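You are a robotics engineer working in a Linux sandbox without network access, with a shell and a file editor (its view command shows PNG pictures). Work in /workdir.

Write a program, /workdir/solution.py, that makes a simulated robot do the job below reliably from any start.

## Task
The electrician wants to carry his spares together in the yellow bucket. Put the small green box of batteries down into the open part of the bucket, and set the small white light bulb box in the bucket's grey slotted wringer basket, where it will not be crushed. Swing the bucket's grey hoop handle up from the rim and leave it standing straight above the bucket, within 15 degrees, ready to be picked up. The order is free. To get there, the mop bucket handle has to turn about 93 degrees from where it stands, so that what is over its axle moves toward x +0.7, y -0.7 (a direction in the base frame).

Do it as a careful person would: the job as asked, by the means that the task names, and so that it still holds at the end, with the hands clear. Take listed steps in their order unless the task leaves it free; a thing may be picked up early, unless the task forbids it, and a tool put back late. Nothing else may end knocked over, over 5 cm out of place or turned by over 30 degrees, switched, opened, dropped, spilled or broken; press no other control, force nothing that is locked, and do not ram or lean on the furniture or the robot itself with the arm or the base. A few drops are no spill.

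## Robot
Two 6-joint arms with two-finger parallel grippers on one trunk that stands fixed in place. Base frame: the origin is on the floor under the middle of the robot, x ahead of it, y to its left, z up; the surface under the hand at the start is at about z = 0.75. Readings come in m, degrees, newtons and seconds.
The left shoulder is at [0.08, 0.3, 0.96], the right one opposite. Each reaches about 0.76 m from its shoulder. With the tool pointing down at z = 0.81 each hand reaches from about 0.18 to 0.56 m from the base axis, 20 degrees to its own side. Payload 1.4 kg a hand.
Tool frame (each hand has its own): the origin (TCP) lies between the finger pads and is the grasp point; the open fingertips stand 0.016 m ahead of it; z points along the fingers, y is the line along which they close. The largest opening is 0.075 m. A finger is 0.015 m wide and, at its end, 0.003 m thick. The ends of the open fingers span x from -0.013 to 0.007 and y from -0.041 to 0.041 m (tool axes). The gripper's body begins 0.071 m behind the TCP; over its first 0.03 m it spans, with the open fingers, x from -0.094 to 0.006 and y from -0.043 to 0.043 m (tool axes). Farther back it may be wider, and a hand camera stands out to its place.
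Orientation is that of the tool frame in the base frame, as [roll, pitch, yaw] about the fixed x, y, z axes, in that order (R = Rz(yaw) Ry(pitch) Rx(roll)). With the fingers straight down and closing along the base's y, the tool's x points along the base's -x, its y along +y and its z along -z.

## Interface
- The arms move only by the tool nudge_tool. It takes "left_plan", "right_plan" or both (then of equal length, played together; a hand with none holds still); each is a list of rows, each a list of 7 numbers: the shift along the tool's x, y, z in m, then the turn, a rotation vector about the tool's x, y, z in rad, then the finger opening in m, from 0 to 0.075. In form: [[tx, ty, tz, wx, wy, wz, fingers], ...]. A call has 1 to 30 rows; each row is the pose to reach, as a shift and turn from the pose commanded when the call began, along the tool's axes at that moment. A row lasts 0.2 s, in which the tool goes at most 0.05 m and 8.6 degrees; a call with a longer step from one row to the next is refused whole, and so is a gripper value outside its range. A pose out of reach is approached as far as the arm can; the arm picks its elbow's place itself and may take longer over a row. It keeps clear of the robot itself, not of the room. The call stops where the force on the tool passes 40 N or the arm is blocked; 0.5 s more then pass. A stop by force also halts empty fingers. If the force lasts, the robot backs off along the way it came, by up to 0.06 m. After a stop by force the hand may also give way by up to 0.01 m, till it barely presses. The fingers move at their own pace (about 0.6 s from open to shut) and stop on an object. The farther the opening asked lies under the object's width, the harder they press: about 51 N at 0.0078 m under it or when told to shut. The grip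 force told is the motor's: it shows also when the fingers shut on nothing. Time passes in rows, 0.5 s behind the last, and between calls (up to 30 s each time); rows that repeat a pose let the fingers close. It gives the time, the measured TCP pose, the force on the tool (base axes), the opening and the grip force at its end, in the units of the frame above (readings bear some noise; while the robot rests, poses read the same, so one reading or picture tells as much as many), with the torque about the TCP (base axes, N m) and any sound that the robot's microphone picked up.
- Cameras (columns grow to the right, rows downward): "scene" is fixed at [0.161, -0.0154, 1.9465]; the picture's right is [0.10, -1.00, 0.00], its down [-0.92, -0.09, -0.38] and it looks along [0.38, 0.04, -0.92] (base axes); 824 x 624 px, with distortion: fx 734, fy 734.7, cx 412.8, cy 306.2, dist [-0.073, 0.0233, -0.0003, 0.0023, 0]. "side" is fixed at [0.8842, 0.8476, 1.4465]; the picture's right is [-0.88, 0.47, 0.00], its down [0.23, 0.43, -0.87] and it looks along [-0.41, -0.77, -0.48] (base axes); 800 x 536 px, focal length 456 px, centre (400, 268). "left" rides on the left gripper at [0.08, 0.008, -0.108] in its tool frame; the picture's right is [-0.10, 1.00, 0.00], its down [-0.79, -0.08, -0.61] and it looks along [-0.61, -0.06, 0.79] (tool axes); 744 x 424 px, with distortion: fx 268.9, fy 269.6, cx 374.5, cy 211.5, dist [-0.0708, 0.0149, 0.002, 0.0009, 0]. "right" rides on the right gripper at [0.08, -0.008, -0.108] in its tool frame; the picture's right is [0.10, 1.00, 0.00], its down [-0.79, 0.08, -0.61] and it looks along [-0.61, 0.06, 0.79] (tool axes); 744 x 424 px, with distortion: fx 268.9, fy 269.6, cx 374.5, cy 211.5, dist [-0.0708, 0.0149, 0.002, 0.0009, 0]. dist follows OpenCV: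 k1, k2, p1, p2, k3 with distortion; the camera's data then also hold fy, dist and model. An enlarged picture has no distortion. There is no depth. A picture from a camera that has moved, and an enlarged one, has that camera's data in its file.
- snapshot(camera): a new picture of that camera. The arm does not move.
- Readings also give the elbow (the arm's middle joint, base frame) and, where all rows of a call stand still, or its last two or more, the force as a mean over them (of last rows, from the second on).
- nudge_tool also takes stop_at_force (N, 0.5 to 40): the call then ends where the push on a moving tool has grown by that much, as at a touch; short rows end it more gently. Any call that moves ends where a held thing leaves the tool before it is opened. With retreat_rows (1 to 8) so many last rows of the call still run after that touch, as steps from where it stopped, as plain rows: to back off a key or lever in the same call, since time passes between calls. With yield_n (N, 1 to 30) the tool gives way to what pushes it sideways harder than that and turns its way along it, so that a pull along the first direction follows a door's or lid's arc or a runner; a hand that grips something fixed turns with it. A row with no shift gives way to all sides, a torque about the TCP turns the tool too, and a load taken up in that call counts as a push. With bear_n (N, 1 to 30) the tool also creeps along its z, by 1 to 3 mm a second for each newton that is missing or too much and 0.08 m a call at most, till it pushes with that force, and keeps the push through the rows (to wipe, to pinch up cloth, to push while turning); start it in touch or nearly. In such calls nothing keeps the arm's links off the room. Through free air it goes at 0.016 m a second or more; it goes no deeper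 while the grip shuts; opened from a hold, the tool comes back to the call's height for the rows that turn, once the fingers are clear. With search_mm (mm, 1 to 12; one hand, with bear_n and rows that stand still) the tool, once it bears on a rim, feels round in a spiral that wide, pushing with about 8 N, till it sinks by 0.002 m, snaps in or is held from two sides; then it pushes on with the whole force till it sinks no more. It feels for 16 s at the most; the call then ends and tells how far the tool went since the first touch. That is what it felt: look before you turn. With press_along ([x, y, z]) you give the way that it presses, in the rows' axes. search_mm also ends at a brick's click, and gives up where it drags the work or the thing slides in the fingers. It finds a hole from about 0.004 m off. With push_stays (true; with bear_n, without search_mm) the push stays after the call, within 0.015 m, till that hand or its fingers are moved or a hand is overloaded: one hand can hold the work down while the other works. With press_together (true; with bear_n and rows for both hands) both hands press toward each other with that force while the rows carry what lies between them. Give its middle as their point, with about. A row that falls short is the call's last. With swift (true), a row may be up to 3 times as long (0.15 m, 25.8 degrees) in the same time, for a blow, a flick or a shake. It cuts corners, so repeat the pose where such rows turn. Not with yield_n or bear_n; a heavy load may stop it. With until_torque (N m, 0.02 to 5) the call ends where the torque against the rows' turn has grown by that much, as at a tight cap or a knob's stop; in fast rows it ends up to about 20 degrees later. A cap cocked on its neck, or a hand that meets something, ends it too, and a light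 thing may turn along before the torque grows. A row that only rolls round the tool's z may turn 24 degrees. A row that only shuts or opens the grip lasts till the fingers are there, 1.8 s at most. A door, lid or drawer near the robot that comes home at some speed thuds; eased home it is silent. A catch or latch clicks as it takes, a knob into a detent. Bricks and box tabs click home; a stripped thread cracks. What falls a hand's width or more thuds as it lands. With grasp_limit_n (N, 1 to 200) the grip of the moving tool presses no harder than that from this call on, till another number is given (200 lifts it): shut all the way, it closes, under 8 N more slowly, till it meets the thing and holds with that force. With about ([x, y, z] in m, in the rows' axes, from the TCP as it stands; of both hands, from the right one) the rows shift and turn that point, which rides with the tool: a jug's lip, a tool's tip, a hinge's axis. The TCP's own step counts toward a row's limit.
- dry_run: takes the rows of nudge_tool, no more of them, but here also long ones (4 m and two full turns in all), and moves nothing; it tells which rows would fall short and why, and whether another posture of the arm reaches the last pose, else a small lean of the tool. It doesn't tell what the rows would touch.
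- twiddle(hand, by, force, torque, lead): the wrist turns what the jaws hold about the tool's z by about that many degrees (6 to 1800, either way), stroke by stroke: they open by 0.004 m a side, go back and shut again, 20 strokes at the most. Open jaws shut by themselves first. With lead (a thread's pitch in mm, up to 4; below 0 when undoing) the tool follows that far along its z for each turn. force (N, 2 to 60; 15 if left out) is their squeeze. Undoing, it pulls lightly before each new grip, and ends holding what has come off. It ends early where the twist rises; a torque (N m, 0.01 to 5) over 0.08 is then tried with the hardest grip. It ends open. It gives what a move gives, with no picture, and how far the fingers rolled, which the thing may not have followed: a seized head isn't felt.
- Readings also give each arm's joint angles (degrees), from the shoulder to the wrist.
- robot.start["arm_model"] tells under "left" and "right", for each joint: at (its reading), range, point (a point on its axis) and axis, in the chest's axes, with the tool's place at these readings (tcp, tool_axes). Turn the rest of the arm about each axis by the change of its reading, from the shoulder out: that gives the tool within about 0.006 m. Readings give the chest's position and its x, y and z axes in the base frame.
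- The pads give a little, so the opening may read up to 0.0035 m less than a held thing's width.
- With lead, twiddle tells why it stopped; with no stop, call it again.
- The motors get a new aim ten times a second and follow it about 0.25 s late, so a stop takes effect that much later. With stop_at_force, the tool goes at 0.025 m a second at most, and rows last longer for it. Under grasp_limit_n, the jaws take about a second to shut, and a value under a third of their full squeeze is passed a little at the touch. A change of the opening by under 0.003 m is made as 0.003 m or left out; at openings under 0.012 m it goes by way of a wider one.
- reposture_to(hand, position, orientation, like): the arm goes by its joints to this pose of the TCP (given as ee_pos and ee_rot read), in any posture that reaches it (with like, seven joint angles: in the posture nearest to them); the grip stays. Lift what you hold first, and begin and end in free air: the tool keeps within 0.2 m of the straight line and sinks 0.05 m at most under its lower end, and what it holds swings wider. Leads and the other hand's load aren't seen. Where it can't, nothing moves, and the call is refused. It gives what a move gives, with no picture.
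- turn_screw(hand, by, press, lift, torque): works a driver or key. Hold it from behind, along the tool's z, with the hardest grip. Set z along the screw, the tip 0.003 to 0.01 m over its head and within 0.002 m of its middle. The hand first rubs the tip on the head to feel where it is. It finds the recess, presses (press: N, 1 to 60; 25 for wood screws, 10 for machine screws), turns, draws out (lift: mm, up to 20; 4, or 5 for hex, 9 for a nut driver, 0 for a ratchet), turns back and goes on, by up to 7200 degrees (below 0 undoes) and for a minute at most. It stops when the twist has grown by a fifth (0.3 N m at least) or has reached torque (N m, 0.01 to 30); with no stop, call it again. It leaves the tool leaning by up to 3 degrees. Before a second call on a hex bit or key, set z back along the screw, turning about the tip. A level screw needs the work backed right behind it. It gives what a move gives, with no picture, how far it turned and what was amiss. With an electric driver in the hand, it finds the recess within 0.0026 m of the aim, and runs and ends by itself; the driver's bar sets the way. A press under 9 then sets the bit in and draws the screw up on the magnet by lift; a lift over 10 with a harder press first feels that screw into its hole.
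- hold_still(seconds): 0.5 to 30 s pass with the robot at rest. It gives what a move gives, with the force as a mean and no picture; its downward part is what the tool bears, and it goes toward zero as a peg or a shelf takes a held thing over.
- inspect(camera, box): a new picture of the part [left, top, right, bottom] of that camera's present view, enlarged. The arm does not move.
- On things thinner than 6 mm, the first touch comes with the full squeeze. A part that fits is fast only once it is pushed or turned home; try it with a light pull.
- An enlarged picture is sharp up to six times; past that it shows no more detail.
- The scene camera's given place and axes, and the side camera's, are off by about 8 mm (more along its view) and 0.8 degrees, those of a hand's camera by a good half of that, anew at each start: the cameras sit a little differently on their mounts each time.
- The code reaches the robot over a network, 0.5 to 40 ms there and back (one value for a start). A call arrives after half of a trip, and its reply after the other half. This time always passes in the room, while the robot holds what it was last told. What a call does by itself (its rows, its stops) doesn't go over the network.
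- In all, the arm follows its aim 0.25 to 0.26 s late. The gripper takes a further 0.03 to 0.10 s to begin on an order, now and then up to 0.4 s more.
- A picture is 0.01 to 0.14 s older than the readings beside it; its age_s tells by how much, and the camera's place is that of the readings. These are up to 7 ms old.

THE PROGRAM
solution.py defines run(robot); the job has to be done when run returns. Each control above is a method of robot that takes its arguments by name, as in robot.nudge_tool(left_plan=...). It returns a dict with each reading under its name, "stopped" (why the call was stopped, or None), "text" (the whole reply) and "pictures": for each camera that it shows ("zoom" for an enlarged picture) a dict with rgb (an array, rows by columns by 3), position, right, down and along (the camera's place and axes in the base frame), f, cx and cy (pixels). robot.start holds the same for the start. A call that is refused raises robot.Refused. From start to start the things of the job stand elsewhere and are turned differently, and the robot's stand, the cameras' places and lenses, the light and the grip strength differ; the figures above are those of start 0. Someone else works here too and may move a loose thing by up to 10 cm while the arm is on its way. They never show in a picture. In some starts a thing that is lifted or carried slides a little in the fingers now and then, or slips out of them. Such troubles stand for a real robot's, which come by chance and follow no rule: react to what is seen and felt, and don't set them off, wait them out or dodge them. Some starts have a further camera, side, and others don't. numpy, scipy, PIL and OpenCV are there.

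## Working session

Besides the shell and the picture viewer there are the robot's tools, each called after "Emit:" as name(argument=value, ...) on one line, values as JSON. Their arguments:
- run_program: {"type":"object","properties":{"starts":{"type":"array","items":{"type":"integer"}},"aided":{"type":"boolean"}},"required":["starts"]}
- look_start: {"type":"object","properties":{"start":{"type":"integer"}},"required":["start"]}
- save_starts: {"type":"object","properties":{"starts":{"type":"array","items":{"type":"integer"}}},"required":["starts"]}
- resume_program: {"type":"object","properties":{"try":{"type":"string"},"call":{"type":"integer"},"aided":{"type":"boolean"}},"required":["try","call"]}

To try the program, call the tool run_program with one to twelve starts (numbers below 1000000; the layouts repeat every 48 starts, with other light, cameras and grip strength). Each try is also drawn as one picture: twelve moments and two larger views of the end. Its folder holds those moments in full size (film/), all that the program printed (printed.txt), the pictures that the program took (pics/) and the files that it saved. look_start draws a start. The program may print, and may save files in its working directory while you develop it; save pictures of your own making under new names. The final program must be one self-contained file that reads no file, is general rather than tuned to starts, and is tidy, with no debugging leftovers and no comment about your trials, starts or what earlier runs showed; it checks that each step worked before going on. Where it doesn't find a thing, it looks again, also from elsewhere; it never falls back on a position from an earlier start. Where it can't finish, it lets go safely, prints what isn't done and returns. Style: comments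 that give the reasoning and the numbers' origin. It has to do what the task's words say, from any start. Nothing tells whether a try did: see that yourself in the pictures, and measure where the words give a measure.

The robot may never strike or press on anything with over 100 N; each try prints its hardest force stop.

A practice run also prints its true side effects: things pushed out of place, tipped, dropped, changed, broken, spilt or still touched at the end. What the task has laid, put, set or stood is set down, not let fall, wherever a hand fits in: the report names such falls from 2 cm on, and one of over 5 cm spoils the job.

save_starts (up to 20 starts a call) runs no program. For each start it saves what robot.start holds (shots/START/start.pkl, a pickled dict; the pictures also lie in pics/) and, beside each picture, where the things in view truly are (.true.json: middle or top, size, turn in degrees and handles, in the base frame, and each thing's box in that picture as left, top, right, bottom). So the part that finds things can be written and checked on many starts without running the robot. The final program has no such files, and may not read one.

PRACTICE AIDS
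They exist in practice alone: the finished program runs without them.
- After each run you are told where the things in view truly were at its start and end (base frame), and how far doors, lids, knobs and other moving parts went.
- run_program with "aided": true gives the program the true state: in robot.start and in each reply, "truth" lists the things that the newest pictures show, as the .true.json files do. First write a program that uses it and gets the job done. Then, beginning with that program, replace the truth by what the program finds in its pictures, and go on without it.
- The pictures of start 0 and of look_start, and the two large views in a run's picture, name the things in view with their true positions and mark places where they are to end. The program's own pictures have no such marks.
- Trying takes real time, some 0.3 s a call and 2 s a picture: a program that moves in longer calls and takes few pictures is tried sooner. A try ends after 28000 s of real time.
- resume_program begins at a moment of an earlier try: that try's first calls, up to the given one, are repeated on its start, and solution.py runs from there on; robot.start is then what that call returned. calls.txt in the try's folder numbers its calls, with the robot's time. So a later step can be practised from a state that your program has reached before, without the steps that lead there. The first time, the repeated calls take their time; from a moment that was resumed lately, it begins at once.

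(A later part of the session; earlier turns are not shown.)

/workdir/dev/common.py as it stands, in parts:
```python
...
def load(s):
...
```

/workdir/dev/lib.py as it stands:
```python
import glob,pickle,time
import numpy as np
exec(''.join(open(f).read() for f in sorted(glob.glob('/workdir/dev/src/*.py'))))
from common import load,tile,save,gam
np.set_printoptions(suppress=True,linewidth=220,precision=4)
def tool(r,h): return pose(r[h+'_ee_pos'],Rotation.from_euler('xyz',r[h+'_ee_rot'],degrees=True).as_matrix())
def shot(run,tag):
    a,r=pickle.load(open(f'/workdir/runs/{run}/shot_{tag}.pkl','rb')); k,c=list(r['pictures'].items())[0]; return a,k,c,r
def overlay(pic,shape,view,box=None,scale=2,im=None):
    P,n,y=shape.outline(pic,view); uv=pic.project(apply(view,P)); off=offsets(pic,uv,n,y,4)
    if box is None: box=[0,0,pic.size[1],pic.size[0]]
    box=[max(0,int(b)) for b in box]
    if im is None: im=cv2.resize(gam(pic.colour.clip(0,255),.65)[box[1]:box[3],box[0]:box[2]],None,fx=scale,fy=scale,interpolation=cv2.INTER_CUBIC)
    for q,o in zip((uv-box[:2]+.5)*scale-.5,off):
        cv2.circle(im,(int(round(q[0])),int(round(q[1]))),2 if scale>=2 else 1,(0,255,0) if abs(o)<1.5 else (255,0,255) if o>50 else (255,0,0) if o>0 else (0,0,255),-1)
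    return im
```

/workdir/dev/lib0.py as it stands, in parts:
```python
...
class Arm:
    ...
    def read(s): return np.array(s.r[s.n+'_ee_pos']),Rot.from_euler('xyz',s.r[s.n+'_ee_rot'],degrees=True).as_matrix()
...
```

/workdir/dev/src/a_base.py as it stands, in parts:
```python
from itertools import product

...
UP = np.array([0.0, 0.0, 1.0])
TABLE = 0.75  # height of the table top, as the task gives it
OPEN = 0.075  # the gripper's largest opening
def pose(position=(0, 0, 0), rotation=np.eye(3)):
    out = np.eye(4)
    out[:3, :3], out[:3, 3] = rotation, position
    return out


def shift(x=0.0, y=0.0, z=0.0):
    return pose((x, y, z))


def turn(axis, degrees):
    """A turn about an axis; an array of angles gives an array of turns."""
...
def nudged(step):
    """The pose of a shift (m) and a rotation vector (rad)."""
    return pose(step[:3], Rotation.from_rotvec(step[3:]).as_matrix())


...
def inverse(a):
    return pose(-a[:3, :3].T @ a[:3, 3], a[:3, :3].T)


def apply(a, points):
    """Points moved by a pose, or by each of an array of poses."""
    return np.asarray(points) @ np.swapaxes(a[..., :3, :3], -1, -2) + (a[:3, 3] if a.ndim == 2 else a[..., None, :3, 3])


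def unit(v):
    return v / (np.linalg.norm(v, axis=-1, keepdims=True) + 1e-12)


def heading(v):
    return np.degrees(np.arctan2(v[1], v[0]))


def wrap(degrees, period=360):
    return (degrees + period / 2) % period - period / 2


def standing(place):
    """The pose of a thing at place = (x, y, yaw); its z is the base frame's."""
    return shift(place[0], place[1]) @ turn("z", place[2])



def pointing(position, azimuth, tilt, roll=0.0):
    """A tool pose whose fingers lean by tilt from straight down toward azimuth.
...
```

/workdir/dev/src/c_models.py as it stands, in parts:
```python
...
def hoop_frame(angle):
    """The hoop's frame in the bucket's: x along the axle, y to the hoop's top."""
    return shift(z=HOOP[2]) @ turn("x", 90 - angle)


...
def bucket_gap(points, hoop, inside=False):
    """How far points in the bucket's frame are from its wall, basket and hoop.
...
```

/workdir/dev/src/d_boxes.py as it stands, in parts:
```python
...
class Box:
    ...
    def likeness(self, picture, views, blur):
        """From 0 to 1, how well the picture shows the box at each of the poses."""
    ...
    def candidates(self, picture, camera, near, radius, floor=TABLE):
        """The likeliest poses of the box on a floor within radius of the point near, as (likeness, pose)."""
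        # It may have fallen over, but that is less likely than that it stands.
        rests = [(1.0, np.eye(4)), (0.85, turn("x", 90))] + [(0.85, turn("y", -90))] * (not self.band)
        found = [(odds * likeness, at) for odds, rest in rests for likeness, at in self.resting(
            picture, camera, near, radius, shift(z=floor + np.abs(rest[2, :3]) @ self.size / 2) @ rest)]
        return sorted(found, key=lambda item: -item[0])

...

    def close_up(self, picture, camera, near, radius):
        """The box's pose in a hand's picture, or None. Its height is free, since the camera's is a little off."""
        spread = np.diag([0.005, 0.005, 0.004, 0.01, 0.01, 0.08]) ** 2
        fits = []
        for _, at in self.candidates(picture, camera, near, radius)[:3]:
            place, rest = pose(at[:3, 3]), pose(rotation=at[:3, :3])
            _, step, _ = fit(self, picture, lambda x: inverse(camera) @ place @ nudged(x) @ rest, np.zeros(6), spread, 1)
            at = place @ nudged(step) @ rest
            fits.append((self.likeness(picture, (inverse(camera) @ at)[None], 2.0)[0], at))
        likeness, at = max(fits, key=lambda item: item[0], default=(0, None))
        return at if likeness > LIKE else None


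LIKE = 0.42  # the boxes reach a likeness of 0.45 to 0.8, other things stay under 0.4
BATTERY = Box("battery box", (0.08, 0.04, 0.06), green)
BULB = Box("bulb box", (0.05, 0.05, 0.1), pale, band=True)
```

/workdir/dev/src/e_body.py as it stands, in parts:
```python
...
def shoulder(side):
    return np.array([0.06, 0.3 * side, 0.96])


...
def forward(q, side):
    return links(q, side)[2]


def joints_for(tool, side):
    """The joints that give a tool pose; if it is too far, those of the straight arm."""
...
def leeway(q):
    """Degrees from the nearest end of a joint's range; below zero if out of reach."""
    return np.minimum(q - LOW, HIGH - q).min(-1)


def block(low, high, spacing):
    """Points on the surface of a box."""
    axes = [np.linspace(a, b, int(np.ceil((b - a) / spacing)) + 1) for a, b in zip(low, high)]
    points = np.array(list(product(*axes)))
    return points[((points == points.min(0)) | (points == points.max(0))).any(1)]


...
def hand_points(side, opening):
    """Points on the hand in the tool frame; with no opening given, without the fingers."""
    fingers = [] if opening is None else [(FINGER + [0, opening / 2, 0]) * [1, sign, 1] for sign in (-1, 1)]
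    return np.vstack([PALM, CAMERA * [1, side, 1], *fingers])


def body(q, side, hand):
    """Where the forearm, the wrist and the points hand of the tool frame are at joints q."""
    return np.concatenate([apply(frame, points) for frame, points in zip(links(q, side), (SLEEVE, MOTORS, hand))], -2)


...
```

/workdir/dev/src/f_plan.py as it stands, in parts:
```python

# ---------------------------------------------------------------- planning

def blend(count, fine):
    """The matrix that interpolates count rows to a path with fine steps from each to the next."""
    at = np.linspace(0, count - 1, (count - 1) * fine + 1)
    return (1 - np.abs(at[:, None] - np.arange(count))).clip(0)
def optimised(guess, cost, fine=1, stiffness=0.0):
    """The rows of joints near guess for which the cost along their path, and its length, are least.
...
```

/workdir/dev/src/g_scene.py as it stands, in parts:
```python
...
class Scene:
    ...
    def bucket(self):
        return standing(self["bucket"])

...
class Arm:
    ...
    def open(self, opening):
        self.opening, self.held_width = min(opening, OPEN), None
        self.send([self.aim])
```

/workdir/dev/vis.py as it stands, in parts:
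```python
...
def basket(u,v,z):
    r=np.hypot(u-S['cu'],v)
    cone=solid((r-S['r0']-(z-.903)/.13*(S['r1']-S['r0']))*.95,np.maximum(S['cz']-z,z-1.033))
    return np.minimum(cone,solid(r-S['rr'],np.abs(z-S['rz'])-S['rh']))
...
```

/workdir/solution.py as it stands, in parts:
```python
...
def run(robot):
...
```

```bash
cd /workdir/dev; python - <<'E'
import re
s=open('src/a_base.py').read()
s=s.replace("from itertools import product","from itertools import permutations, product")
s=s.replace("""turn("z", place[2])



def pointing""","""turn("z", place[2])


def pointing""")
s+='''

def cheapest(options):
    """The second of the pair (cost, thing) whose cost is least, or None."""
    return min(options, key=lambda option: option[0], default=(0, None))[1]
'''
open('src/a_base.py','w').write(s)

s=open('src/d_boxes.py').read()
old=s[s.index("    def close_up("):s.index("LIKE = 0.42")]
new='''    def close_up(self, picture, camera, believed):
        """The box's pose in a hand's picture, at or near the believed one, or None.

        Its height is left free, since the camera's is a little off.
        """
        spread = np.diag([0.006, 0.006, 0.004, 0.01, 0.01, 0.08]) ** 2
        others = self.candidates(picture, camera, believed[:3, 3], 0.12)[:3]  # someone may move it by 0.1 m
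        fits = []
        for at in [believed] + [at for _, at in others]:
            place, rest = pose(at[:3, 3]), pose(rotation=at[:3, :3])
            _, step, _ = fit(self, picture, lambda x: inverse(camera) @ place @ nudged(x) @ rest, np.zeros(6), spread)
            at = place @ nudged(step) @ rest
            fits.append((self.likeness(picture, (inverse(camera) @ at)[None], 2.0)[0], at))
        return cheapest((-likeness, at) for likeness, at in fits if likeness > LIKE)

    def in_hand(self, picture, mount, believed):
        """The held box's pose in the tool frame: between the pads it may have slid, and turned about their axis."""
        spread = np.diag([0.006, 0.001, 0.006, 0.02, 0.25, 0.02]) ** 2
        _, step, _ = fit(self, picture, lambda x: inverse(mount) @ nudged(x) @ believed, np.zeros(6), spread, 3)
        poses = np.array([believed, nudged(step) @ believed])
        before, after = self.likeness(picture, inverse(mount) @ poses, 2.0)
        return poses[int(after > max(before, LIKE))]

    def surface(self, at, margin=0.0):
        return apply(at, block(-self.size / 2 - margin, self.size / 2 + margin, 0.03))


'''
s=s.replace(old,new)
open('src/d_boxes.py','w').write(s)

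s=open('src/f_plan.py').read()
s+='''

def nearest(tools, side):
    """The joints that come nearest to each of the tool poses, with 0.1 m of the hand's axes counted in."""
    return optimised(np.array([joints_for(tool, side) for tool in tools]),
                     lambda q: (((forward(q, side) - tools)[..., :3, :] * [10, 10, 10, 100]) ** 2).sum((-1, -2)))


def above(q, side):
    """Joints that hold the tool high over its place at q, drawn in and leaned no more than its reach asks."""
    tool = forward(q, side)
    out = turn("z", heading(tool[:3, 3] - shoulder(side)))
    options = []
    for back, lean in product((0.02, 0.06, 0.1, 0.14, 0.18), range(0, 61, 10)):
        place = shift(*tool[:2, 3], OVER_ALL) @ out @ shift(x=-back) @ turn("y", -lean) @ inverse(out)
        raised = joints_for(place @ pose(rotation=tool[:3, :3]), side)
        options.append((100 * back + lean / 3 + 5 * max(0, 10 - leeway(raised)), raised))
    return cheapest(options)


def feasible(tools, side, scene, opening, gap=0.012):
    """Whether the arm reaches all the tool poses, clear of the table and by gap of the bucket."""
    q = np.array([joints_for(tool, side) for tool in tools])
    if leeway(q).min() < 5:
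        return False
    points = body(q, side, hand_points(side, opening))
    return points[..., 2].min() > TABLE + 0.005 and bucket_gap(apply(inverse(scene.bucket), points), scene.hoop).min() > gap


def first_feasible(options, side, scene, opening, gap=0.012):
    """Of the options (cost, tool poses), the cheapest poses that are feasible, or None."""
    ranked = (tools for _, tools in sorted(options, key=lambda option: option[0]))
    return next((tools for tools in ranked if feasible(tools, side, scene, opening, gap)), None)


def view_of_box(at, side, scene):
    """A tool pose from which the hand's camera sees a box at pose at, beyond the fingertips; or None."""
    middle = at[:3, 3]
    options = [(abs(aside) + abs(tilt - 45) + 300 * far,
                [pointing(middle, heading(middle - shoulder(side)) + aside, tilt) @ shift(z=-far)])
               for aside, tilt, far in product((0, -20, 20, -40, 40), range(15, 66, 10), (0.15, 0.25, 0.35, 0.45))]
    return (first_feasible(options, side, scene, OPEN, gap=0.03) or [None])[0]


def view_of_bucket(side, scene, aside, roll):
    """A tool pose from which the hand's camera looks into the bucket from about 0.35 m; or None."""
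    middle = apply(scene.bucket, (0, 0, 1.0))
    options = [(tilt, [pointing(middle, heading(middle - shoulder(side)) + aside, tilt, roll) @ shift(0.017, 0, -0.238)])
               for tilt in range(40, 71, 5)]
    return (first_feasible(options, side, scene, OPEN) or [None])[0]


def grasp_of_box(box, at, side, scene, best_tilt):
    """Tool poses (before, around) to take a box at pose at by its near upper end; or None.

    The fingers may come in askew as far as their opening lets them: they square the box up as they shut.
    """
    upright = np.abs(at[2, :3]).argmax()
    radial = heading(at[:3, 3] - shoulder(side))
    holds = ((0.018, 0.018), (0.018, 0.010), (0.010, 0.012))  # how far the TCP is from the box's end and top, best first
    options = []
    for (across, along), sign in product(permutations({0, 1, 2} - {upright}), (1, -1)):
        way = unit(sign * at[:3, along] * [1, 1, 0])
        for (rank, (inset, depth)), skew in product(enumerate(holds), range(-25, 26, 5)):
            # The fingertips stand 0.02 m beyond the TCP, and keep 4 mm from the box's sides.
            half = box.size[across] / 2 / np.cos(np.radians(skew)) + 0.02 * np.tan(np.radians(abs(skew)))
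            aside = abs(wrap(heading(way) + skew - radial))
            if half > OPEN / 2 - 0.004 or abs(skew) > 1500 * inset or aside > 100:
                continue
            place = at[:3, 3] - (box.size[along] / 2 - inset) * way + (box.size[upright] / 2 - depth) * UP
            for tilt in range(20, 67, 2):
                tool = pointing(place, heading(way) + skew, tilt)
                cost = abs(tilt - best_tilt) / 8 + (skew / 10) ** 2 + 2 * rank + aside / 30
                options.append((cost, [shift(z=0.015) @ tool @ shift(z=-0.07), tool]))
    return first_feasible(options, side, scene, OPEN)


def turning_push(box, at, side, scene):
    """Tool poses for shut fingers that turn a box at pose at with its length toward the shoulder; or None.

    The fingertip pushes on the box's near end, off its middle. A box of this size that is pushed
    there, 24 degrees off the end's normal, turns about a point 0.022 m from its middle.
    """
    upright = np.abs(at[2, :3]).argmax()
    across, along = sorted({0, 1, 2} - {upright}, key=lambda k: box.size[k])
    radial = heading(at[:3, 3] - shoulder(side))
    # A box that lies crosswise is pushed toward the bucket: on that side there is table for certain.
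    bias = 10 * np.sign(wrap(heading(scene.bucket[:3, 3] - shoulder(side)) - radial))
    askew = wrap(heading(at[:3, along]) - radial - bias, 180) + bias
    sense, frame = -np.sign(askew), standing((*at[:2, 3], radial + askew))
    touch = np.array([-box.size[along] / 2 - 0.004, -sense * (box.size[across] / 2 - 0.009), at[2, 3] + 0.002])
    pivot = shift(0.009, 0.02 * sense)
    turns = turn("z", sense * np.linspace(0, np.clip(abs(askew), 15, 40), 4))
    tips = [apply(frame, touch + [-0.012, 0, 0]), *(apply(frame @ pivot @ t @ inverse(pivot), touch) for t in turns)]
    options = []
    for tilt, aside in product(range(30, 63, 4), (0, 10, 20)):
        tools = [pointing(tip, radial - sense * aside, tilt) @ shift(0.008, 0, -0.014) for tip in tips]
        options.append((abs(tilt - 50) - aside / 5, [shift(z=0.03) @ tools[0] @ shift(z=-0.04), *tools]))
    return first_feasible(options, side, scene, 0.0)


# The way down the open part, for the left arm and a bucket turned to it: the TCP in the bucket's frame, and
# azimuth, tilt and roll of the tool. It was found by maximising the clearance between the models above: the
# gripper's plate passes between basket and wall, then the hand turns in under the basket. It is refined in each run.
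WAY_DOWN = np.array([pointing(row[:3], *row[3:]) for row in (
    (0.121, -0.005, 1.138, 222, 41, -47), (0.124, -0.003, 1.115, 222, 37, -48), (0.122, 0.000, 1.090, 220, 33, -50),
    (0.115, 0.004, 1.066, 216, 29, -54), (0.107, 0.009, 1.041, 211, 26, -60), (0.100, 0.016, 1.015, 204, 23, -67),
    (0.078, 0.036, 0.990, 190, 22, -79), (0.073, 0.046, 0.963, 173, 23, -96), (0.058, 0.049, 0.933, 160, 27, -113),
    (0.048, 0.057, 0.904, 144, 27, -152), (0.041, 0.059, 0.873, 138, 25, -167), (0.037, 0.055, 0.848, 137, 23, -170),
    (0.038, 0.040, 0.830, 145, 18, -161))])
PIVOT = -0.037  # x in the bucket's frame of the point about which it turns when it is dragged sideways by its open end


def working_place(place):
    """The place to which the bucket is swung so that the left arm can reach down its open part.

    That way is widest with the bucket's x 146 degrees from the line of reach, and at most 0.6 m away.
    """
    pivot, middle = apply(standing(place), (PIVOT, 0, 0))[:2], place[:2]
    for _ in range(4):
        yaw = heading(middle - shoulder(1)[:2]) + 146
        ahead = turn("z", yaw)[:2, 0]
        far = np.linalg.norm(pivot - PIVOT * ahead - shoulder(1)[:2])
        middle = pivot + (np.clip(1.2 * (far - 0.6), 0, 0.04) - PIVOT) * ahead
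    return np.r_[middle, place[2] + wrap(yaw - place[2])]


def swing_route(start, goal):
    """Poses of the bucket from one place to another. It slides mostly while it is turned out, with room ahead."""
    first, last = (apply(standing(place), (PIVOT, 0, 0)) for place in (start, goal))
    turned = goal[2] - start[2]
    return np.array([pose(first + (last - first) * (t ** 3 if turned > 0 else 1 - (1 - t) ** 3))
                     @ turn("z", start[2] + t * turned) @ shift(x=-PIVOT) for t in np.linspace(0, 1, 9)])


def lip_pinch(route, side, hoop):
    """The tool pose in the bucket's frame that pinches the lip of the open end all along a route; or None."""
    options = []
    for normal, tilt in product(range(0, 51, 5), range(50, 81, 5)):
        # The fingers lie along the lip where it faces that way, and reach 0.012 m down its sides.
        a, b = LIP[:2] - 0.0035
        t = np.arctan(b / a * np.tan(np.radians(normal)))
        pinch = pointing((a * np.cos(t), b * np.sin(t), LIP[2] + 0.002), normal - 90, tilt)
        tools = np.concatenate([route @ pinch, shift(z=0.04) @ route[[0, -1]] @ pinch])
        free = leeway(np.array([joints_for(tool, side) for tool in tools])).min()
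        if free > 2 and bucket_gap(apply(pinch, hand_points(side, None)), hoop).min() > 0.008:
            options.append((3 * max(0, 12 - free) + abs(normal - 25) / 5 + abs(tilt - 60) / 5, pinch))
    return cheapest(options)


def hoop_pinches(scene, side, angles, radius):
    """Tool poses with the fingertips over and under the hoop's top, radius from its axle, at each of the angles.

    The fingers point at the axle as far as the arm's reach lets them.
    """
    tops = [apply(hoop_frame(angle), (0, radius, 0)) for angle in angles]
    options = [(steepest, [scene.bucket @ pointing(top, -90, np.clip(angle, steepest, 88), -90) @ shift(z=-0.016)
                           for top, angle in zip(tops, angles)]) for steepest in range(60, 89, 4)]
    return cheapest((cost + 5 * max(0, 12 - min(leeway(joints_for(tool, side)) for tool in tools)), tools)
                    for cost, tools in options)
'''
s=s.replace("""# ---------------------------------------------------------------- planning
""","""# ---------------------------------------------------------------- planning

OVER_ALL = 1.17  # at this height of the TCP, a box in the hand passes over the basket's rim, the highest thing about

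""")
open('src/f_plan.py','w').write(s)
E
cat > t19.py <<'E'
from lib import *
class S: pass
for s in range(48):
    st,tr=load(s); sc=S(); sc.hoop=93; B=np.r_[tr['mop bucket']['centre'][:2],45.]; sc.bucket=standing(B); t0=time.time()
    b=tr['bulb box']; at=pose(b['centre'])@turn('z',b['yaw']); g=grasp_of_box(BULB,at,-1,sc,35); v=view_of_box(at,-1,sc)
    d=lambda T:None if T is None else (round(heading(T[:3,2])),round(np.degrees(np.arccos(-T[2,2]))))
    o='%2d bulb %s view %s '%(s,g and d(g[1]),d(v))
    o+=str([d(view_of_bucket(sd,sc,a,r)) for sd,a,r in ((1,0,0),(1,-22,-60),(1,20,0),(-1,0,0),(-1,22,60))])
    W=working_place(B); R=swing_route(B,W); p=lip_pinch(R,1,93); o+=' W %s pinch %s'%(W.round(3),d(p))
    H=hoop_pinches(sc,1,np.linspace(93,0,7),.13); o+=' hoop %s %.0f'%(d(H[-1]),min(leeway(joints_for(t,1)) for t in H))
    sc.bucket=standing(W)
    b=tr['battery box']; at=pose(b['centre'])@turn('z',b['yaw']); o+=' | view %s'%(d(view_of_box(at,1,sc)),)
    for k in range(5):
        g=grasp_of_box(BATTERY,at,1,sc,60)
        if g: o+=' grasp %s skew %.0f z %.3f in %.3f'%(d(g[1]),wrap(heading(g[1][:3,2])-heading(at[:3,0]),180),g[1][2,3],.04-np.hypot(*(g[1]-at)[:2,3])); break
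        p=turning_push(BATTERY,at,1,sc)
        if not p: o+=' NOPUSH'; break
        radial=heading(at[:3,3]-shoulder(1)); ask=wrap(heading(at[:3,0])-radial+10,180)-10; sense=-np.sign(ask); F=standing((*at[:2,3],radial+ask)); P=shift(.009,.02*sense)
        at=F@P@turn('z',sense*np.clip(abs(ask),15,40))@inverse(P)@shift(z=.78); o+=' push%s'%(d(p[-1]),)
    loc=apply(inverse(standing(B)),at[:3,3])
    print(o,'edge %.3f'%(.15+.135*loc[0]-loc[1]),'%.1fs'%(time.time()-t0),flush=True)
E
OMP_NUM_THREADS=1 timeout 500 python t19.py
```

```text
 0 bulb (45, 34) view (30, 45) [(-32, 45), (-54, 45), (-12, 45), (28, 45), (50, 45)] W [  0.537  -0.016 112.462] pinch (-70, 65) hoop (-45, 60) 20 | view (3, 45) push(23, 50) grasp (25, 60) skew 0 z 0.792 in 0.018 edge 0.065 0.2s
 1 bulb (45, 34) view (22, 45) [(-33, 45), (-55, 50), (-13, 50), (24, 45), (46, 45)] W [  0.563  -0.028 112.895] pinch (-70, 70) hoop (-45, 68) 23 | view (1, 45) grasp (-15, 62) skew 15 z 0.792 in 0.018 edge 0.068 0.1s
 2 bulb (45, 34) view (17, 45) [(-37, 45), (-59, 50), (-17, 50), (22, 40), (44, 45)] W [  0.534  -0.068 108.119] pinch (-70, 65) hoop (-45, 64) 22 | view (0, 45) grasp (3, 60) skew 0 z 0.792 in 0.018 edge 0.067 0.1s
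 3 bulb (45, 34) view (32, 45) [(-28, 45), (-50, 50), (-8, 45), (29, 45), (51, 50)] W [  0.57    0.019 117.124] pinch (-70, 70) hoop (-45, 60) 12 | view (-2, 45) grasp (-56, 60) skew 25 z 0.792 in 0.018 edge 0.053 0.2s
 4 bulb (45, 34) view (32, 45) [(-28, 45), (-50, 50), (-8, 45), (29, 45), (51, 50)] W [  0.57    0.019 117.124] pinch (-70, 70) hoop (-45, 60) 12 | view (8, 45) push(-12, 50) grasp (-14, 60) skew 0 z 0.792 in 0.018 edge 0.049 0.2s
 5 bulb (45, 34) view (17, 45) [(-37, 45), (-59, 50), (-17, 50), (22, 40), (44, 45)] W [  0.534  -0.068 108.119] pinch (-70, 65) hoop (-45, 64) 22 | view (-5, 45) grasp (-56, 60) skew 5 z 0.792 in 0.018 edge 0.050 0.1s
 6 bulb (45, 34) view (32, 45) [(-28, 45), (-50, 50), (-8, 45), (29, 45), (51, 50)] W [  0.57    0.019 117.124] pinch (-70, 70) hoop (-45, 60) 12 | view (4, 45) grasp (-15, 60) skew 0 z 0.792 in 0.018 edge 0.034 0.1s
 7 bulb (45, 34) view (32, 45) [(-28, 45), (-50, 50), (-8, 45), (29, 45), (51, 50)] W [  0.57    0.019 117.124] pinch (-70, 70) hoop (-45, 60) 12 | view (9, 45) push(19, 54) grasp (23, 62) skew -15 z 0.792 in 0.018 edge 0.033 0.2s
 8 bulb (45, 34) view (32, 45) [(-28, 45), (-50, 50), (-8, 45), (29, 45), (51, 50)] W [  0.57    0.019 117.124] pinch (-70, 70) hoop (-45, 60) 12 | view (8, 45) grasp (-14, 60) skew 5 z 0.792 in 0.018 edge 0.037 0.1s
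 9 bulb (45, 34) view (30, 45) [(-32, 45), (-54, 45), (-12, 45), (28, 45), (50, 45)] W [  0.537  -0.016 112.462] pinch (-70, 65) hoop (-45, 60) 20 | view (3, 45) grasp (-49, 60) skew 15 z 0.792 in 0.018 edge 0.029 0.1s
10 bulb (45, 34) view (30, 45) [(-32, 45), (-54, 45), (-12, 45), (28, 45), (50, 45)] W [  0.537  -0.016 112.462] pinch (-70, 65) hoop (-45, 60) 20 | view (7, 45) push(7, 58) push(-4, 50) grasp (-1, 64) skew 0 z 0.800 in 0.018 edge 0.093 0.3s
11 bulb (45, 34) view (22, 45) [(-33, 45), (-55, 50), (-13, 50), (24, 45), (46, 45)] W [  0.563  -0.028 112.895] pinch (-70, 70) hoop (-45, 68) 23 | view (-1, 45) push(-1, 54) grasp (11, 62) skew -25 z 0.792 in 0.018 edge 0.077 0.3s
12 bulb (45, 34) view (30, 45) [(-32, 45), (-54, 45), (-12, 45), (28, 45), (50, 45)] W [  0.537  -0.016 112.462] pinch (-70, 65) hoop (-45, 60) 20 | view (6, 45) grasp (25, 60) skew 0 z 0.792 in 0.018 edge 0.060 0.1s
13 bulb (45, 34) view (30, 45) [(-32, 45), (-54, 45), (-12, 45), (28, 45), (50, 45)] W [  0.537  -0.016 112.462] pinch (-70, 65) hoop (-45, 60) 20 | view (6, 45) grasp (36, 62) skew -10 z 0.792 in 0.018 edge 0.057 0.1s
14 bulb (45, 34) view (30, 45) [(-32, 45), (-54, 45), (-12, 45), (28, 45), (50, 45)] W [  0.537  -0.016 112.462] pinch (-70, 65) hoop (-45, 60) 20 | view (7, 45) push(-3, 50) grasp (-7, 62) skew 0 z 0.792 in 0.018 edge 0.079 0.2s
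15 bulb (45, 34) view (22, 45) [(-33, 45), (-55, 50), (-13, 50), (24, 45), (46, 45)] W [  0.563  -0.028 112.895] pinch (-70, 70) hoop (-45, 68) 23 | view (-3, 45) grasp (-51, 62) skew 5 z 0.792 in 0.018 edge 0.042 0.1s
16 bulb (45, 34) view (30, 45) [(-32, 45), (-54, 45), (-12, 45), (28, 45), (50, 45)] W [  0.537  -0.016 112.462] pinch (-70, 65) hoop (-45, 60) 20 | view (-2, 45) grasp (29, 40) skew -25 z 0.792 in 0.018 edge 0.057 0.2s
17 bulb (45, 34) view (32, 45) [(-28, 45), (-50, 50), (-8, 45), (29, 45), (51, 50)] W [  0.57    0.019 117.124] pinch (-70, 70) hoop (-45, 60) 12 | view (5, 45) push(25, 50) grasp (25, 60) skew 0 z 0.792 in 0.018 edge 0.044 0.2s
18 bulb (45, 34) view (25, 45) [(-29, 50), (-51, 50), (-9, 50), (25, 45), (47, 50)] W [  0.588   0.015 117.626] pinch (-70, 75) hoop (-45, 72) 20 | view (-1, 45) grasp (-34, 60) skew 15 z 0.792 in 0.018 edge 0.047 0.1s
19 bulb (45, 34) view (22, 45) [(-33, 45), (-55, 50), (-13, 50), (24, 45), (46, 45)] W [  0.563  -0.028 112.895] pinch (-70, 70) hoop (-45, 68) 23 | view (1, 45) grasp (10, 62) skew -20 z 0.792 in 0.018 edge 0.076 0.1s
20 bulb (45, 34) view (32, 45) [(-28, 45), (-50, 50), (-8, 45), (29, 45), (51, 50)] W [  0.57    0.019 117.124] pinch (-70, 70) hoop (-45, 60) 12 | view (9, 45) push(-1, 50) grasp (-17, 60) skew 15 z 0.792 in 0.018 edge 0.043 0.2s
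21 bulb (45, 34) view (30, 45) [(-32, 45), (-54, 45), (-12, 45), (28, 45), (50, 45)] W [  0.537  -0.016 112.462] pinch (-70, 65) hoop (-45, 60) 20 | view (6, 45) push(-14, 50) grasp (-10, 60) skew 0 z 0.792 in 0.018 edge 0.076 0.2s
22 bulb (45, 34) view (28, 45) [(-37, 45), (-59, 45), (-17, 45), (27, 40), (49, 45)] W [  0.505  -0.05  107.79 ] pinch (-70, 60) hoop (-45, 60) 17 | view (2, 45) grasp (-47, 60) skew 5 z 0.792 in 0.018 edge 0.058 0.1s
23 bulb (45, 34) view (30, 45) [(-32, 45), (-54, 45), (-12, 45), (28, 45), (50, 45)] W [  0.537  -0.016 112.462] pinch (-70, 65) hoop (-45, 60) 20 | view (9, 45) grasp (-13, 62) skew 20 z 0.792 in 0.018 edge 0.044 0.1s
24 bulb (45, 34) view (28, 45) [(-37, 45), (-59, 45), (-17, 45), (27, 40), (49, 45)] W [  0.505  -0.05  107.79 ] pinch (-70, 60) hoop (-45, 60) 17 | view (-3, 45) grasp (-23, 60) skew 0 z 0.792 in 0.018 edge 0.069 0.1s
25 bulb (45, 34) view (17, 45) [(-37, 45), (-59, 50), (-17, 50), (22, 40), (44, 45)] W [  0.534  -0.068 108.119] pinch (-70, 65) hoop (-45, 64) 22 | view (-3, 45) grasp (27, 60) skew 0 z 0.792 in 0.018 edge 0.025 0.1s
26 bulb (45, 34) view (28, 45) [(-37, 45), (-59, 45), (-17, 45), (27, 40), (49, 45)] W [  0.505  -0.05  107.79 ] pinch (-70, 60) hoop (-45, 60) 17 | view (2, 45) push(-18, 50) grasp (-46, 60) skew 0 z 0.792 in 0.018 edge 0.042 0.2s
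27 bulb (45, 34) view (17, 45) [(-37, 45), (-59, 50), (-17, 50), (22, 40), (44, 45)] W [  0.534  -0.068 108.119] pinch (-70, 65) hoop (-45, 64) 22 | view (1, 45) grasp (27, 60) skew -5 z 0.792 in 0.018 edge 0.061 0.1s
28 bulb (45, 34) view (30, 45) [(-32, 45), (-54, 45), (-12, 45), (28, 45), (50, 45)] W [  0.537  -0.016 112.462] pinch (-70, 65) hoop (-45, 60) 20 | view (8, 45) push(8, 50) grasp (32, 62) skew -10 z 0.792 in 0.018 edge 0.040 0.2s
29 bulb (45, 34) view (28, 45) [(-37, 45), (-59, 45), (-17, 45), (27, 40), (49, 45)] W [  0.505  -0.05  107.79 ] pinch (-70, 60) hoop (-45, 60) 17 | view (5, 45) grasp (45, 60) skew -15 z 0.792 in 0.018 edge 0.058 0.1s
30 bulb (45, 34) view (30, 45) [(-32, 45), (-54, 45), (-12, 45), (28, 45), (50, 45)] W [  0.537  -0.016 112.462] pinch (-70, 65) hoop (-45, 60) 20 | view (-4, 45) grasp (6, 60) skew -5 z 0.792 in 0.018 edge 0.072 0.1s
31 bulb (45, 34) view (28, 45) [(-37, 45), (-59, 45), (-17, 45), (27, 40), (49, 45)] W [  0.505  -0.05  107.79 ] pinch (-70, 60) hoop (-45, 60) 17 | view (-9, 45) grasp (-52, 60) skew 0 z 0.792 in 0.018 edge 0.055 0.1s
32 bulb (45, 34) view (30, 45) [(-32, 45), (-54, 45), (-12, 45), (28, 45), (50, 45)] W [  0.537  -0.016 112.462] pinch (-70, 65) hoop (-45, 60) 20 | view (5, 45) grasp (-23, 60) skew 0 z 0.792 in 0.018 edge 0.065 0.1s
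33 bulb (45, 34) view (25, 45) [(-29, 50), (-51, 50), (-9, 50), (25, 45), (47, 50)] W [  0.588   0.015 117.626] pinch (-70, 75) hoop (-45, 72) 20 | view (1, 45) grasp (-20, 64) skew 25 z 0.800 in 0.018 edge 0.055 0.2s
34 bulb (45, 34) view (25, 45) [(-29, 50), (-51, 50), (-9, 50), (25, 45), (47, 50)] W [  0.588   0.015 117.626] pinch (-70, 75) hoop (-45, 72) 20 | view (-2, 45) NOPUSH edge 0.085 0.2s
35 bulb (45, 34) view (17, 45) [(-37, 45), (-59, 50), (-17, 50), (22, 40), (44, 45)] W [  0.534  -0.068 108.119] pinch (-70, 65) hoop (-45, 64) 22 | view (0, 45) push(-20, 50) grasp (-21, 60) skew 0 z 0.792 in 0.018 edge 0.070 0.2s
36 bulb (45, 34) view (30, 45) [(-32, 45), (-54, 45), (-12, 45), (28, 45), (50, 45)] W [  0.537  -0.016 112.462] pinch (-70, 65) hoop (-45, 60) 20 | view (7, 45) push(17, 54) grasp (24, 64) skew -10 z 0.800 in 0.018 edge 0.062 0.2s
37 bulb (45, 34) view (22, 45) [(-33, 45), (-55, 50), (-13, 50), (24, 45), (46, 45)] W [  0.563  -0.028 112.895] pinch (-70, 70) hoop (-45, 68) 23 | view (-1, 45) grasp (14, 60) skew 0 z 0.792 in 0.018 edge 0.048 0.1s
38 bulb (45, 34) view (30, 45) [(-32, 45), (-54, 45), (-12, 45), (28, 45), (50, 45)] W [  0.537  -0.016 112.462] pinch (-70, 65) hoop (-45, 60) 20 | view (5, 45) push(5, 50) grasp (-4, 64) skew 0 z 0.800 in 0.018 edge 0.105 0.2s
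39 bulb (45, 34) view (30, 45) [(-32, 45), (-54, 45), (-12, 45), (28, 45), (50, 45)] W [  0.537  -0.016 112.462] pinch (-70, 65) hoop (-45, 60) 20 | view (2, 45) push(22, 50) grasp (31, 60) skew 0 z 0.792 in 0.018 edge 0.051 0.2s
40 bulb (45, 34) view (32, 45) [(-28, 45), (-50, 50), (-8, 45), (29, 45), (51, 50)] W [  0.57    0.019 117.124] pinch (-70, 70) hoop (-45, 60) 12 | view (4, 45) grasp (24, 60) skew 0 z 0.792 in 0.018 edge 0.065 0.1s
41 bulb (45, 34) view (28, 45) [(-37, 45), (-59, 45), (-17, 45), (27, 40), (49, 45)] W [  0.505  -0.05  107.79 ] pinch (-70, 60) hoop (-45, 60) 17 | view (2, 45) grasp (-3, 60) skew 0 z 0.792 in 0.018 edge 0.030 0.1s
42 bulb (45, 34) view (30, 45) [(-32, 45), (-54, 45), (-12, 45), (28, 45), (50, 45)] W [  0.537  -0.016 112.462] pinch (-70, 65) hoop (-45, 60) 20 | view (4, 45) grasp (-29, 60) skew 0 z 0.792 in 0.018 edge 0.062 0.1s
43 bulb (45, 34) view (17, 45) [(-37, 45), (-59, 50), (-17, 50), (22, 40), (44, 45)] W [  0.534  -0.068 108.119] pinch (-70, 65) hoop (-45, 64) 22 | view (-5, 45) grasp (-47, 60) skew 0 z 0.792 in 0.018 edge 0.048 0.1s
44 bulb (45, 34) view (28, 45) [(-37, 45), (-59, 45), (-17, 45), (27, 40), (49, 45)] W [  0.505  -0.05  107.79 ] pinch (-70, 60) hoop (-45, 60) 17 | view (2, 45) grasp (5, 60) skew 0 z 0.792 in 0.018 edge 0.035 0.1s
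45 bulb (45, 34) view (30, 45) [(-32, 45), (-54, 45), (-12, 45), (28, 45), (50, 45)] W [  0.537  -0.016 112.462] pinch (-70, 65) hoop (-45, 60) 20 | view (4, 45) grasp (39, 60) skew 0 z 0.792 in 0.018 edge 0.036 0.1s
46 bulb (45, 34) view (22, 45) [(-33, 45), (-55, 50), (-13, 50), (24, 45), (46, 45)] W [  0.563  -0.028 112.895] pinch (-70, 70) hoop (-45, 68) 23 | view (1, 45) grasp (-33, 60) skew 15 z 0.792 in 0.018 edge 0.037 0.1s
47 bulb (45, 34) view (28, 45) [(-37, 45), (-59, 45), (-17, 45), (27, 40), (49, 45)] W [  0.505  -0.05  107.79 ] pinch (-70, 60) hoop (-45, 60) 17 | view (4, 45) push(-16, 50) grasp (-39, 60) skew 15 z 0.792 in 0.018 edge 0.065 0.2s
```

```bash
cd /workdir/dev; cat > t20.py <<'E'
from lib import *
import lib
class S: pass
st,tr=load(34); sc=S(); sc.hoop=93; B=np.r_[tr['mop bucket']['centre'][:2],45.]; sc.bucket=standing(working_place(B))
b=tr['battery box']; at=pose(b['centre'])@turn('z',b['yaw'])
def feas(tools,side,scene,opening,gap=.012):
    q=np.array([joints_for(t,side) for t in tools]); P=body(q,side,hand_points(side,opening)); T=tools[-1]
    print(round(heading(T[:3,2])),round(np.degrees(np.arccos(-T[2,2]))),leeway(q).round(),P[...,2].min().round(3),bucket_gap(apply(inverse(scene.bucket),P),93).min().round(3)); return False
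lib.feasible=feas
turning_push(BATTERY,at,1,sc)
E
python t20.py
```

```text
18 50 [29.  7. -8.  5.  7.  3.] 0.769 -0.005
8 50 [36. 19. 11. 16. 17. 14.] 0.769 -0.007
18 46 [15. -8. -8. -8. -8. -8.] 0.769 -0.006
-2 50 [39. 22. 16. 19. 20. 16.] 0.769 0.009
18 54 [38. 21. 15. 20. 21. 19.] 0.769 -0.002
8 46 [25. -4. -8. -8. -8. -8.] 0.77 -0.005
8 54 [45. 29. 24. 27. 28. 26.] 0.769 -0.002
18 42 [-8. -8. -8. -8. -8. -8.] 0.768 -0.004
-2 46 [29.  6. -8. -2. -1. -8.] 0.77 0.01
-2 54 [48. 32. 27. 30. 30. 27.] 0.769 0.011
18 58 [45. 30. 25. 29. 30. 29.] 0.759 -0.005
8 42 [ 5. -8. -8. -8. -8. -8.] 0.769 -0.001
8 58 [52. 36. 32. 35. 36. 34.] 0.759 -0.002
18 38 [-8. -8. -8. -8. -8. -8.] 0.768 -0.006
-2 42 [12. -8. -8. -8. -8. -8.] 0.769 0.011
-2 58 [55. 39. 35. 37. 37. 35.] 0.759 0.011
18 62 [51. 36. 32. 35. 36. 35.] 0.747 -0.006
8 38 [-8. -8. -8. -8. -8. -8.] 0.768 0.004
8 62 [58. 42. 38. 41. 41. 40.] 0.747 -0.005
18 34 [-8. -8. -8. -8. -8. -8.] 0.766 -0.004
-2 38 [-8. -8. -8. -8. -8. -8.] 0.768 0.013
-2 62 [60. 45. 41. 43. 43. 41.] 0.747 0.019
8 34 [-8. -8. -8. -8. -8. -8.] 0.767 0.005
18 30 [-8. -8. -8. -8. -8. -8.] 0.765 0.002
-2 34 [-8. -8. -8. -8. -8. -8.] 0.767 0.014
8 30 [-8. -8. -8. -8. -8. -8.] 0.766 0.007
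-2 30 [-8. -8. -8. -8. -8. -8.] 0.766 0.015
```

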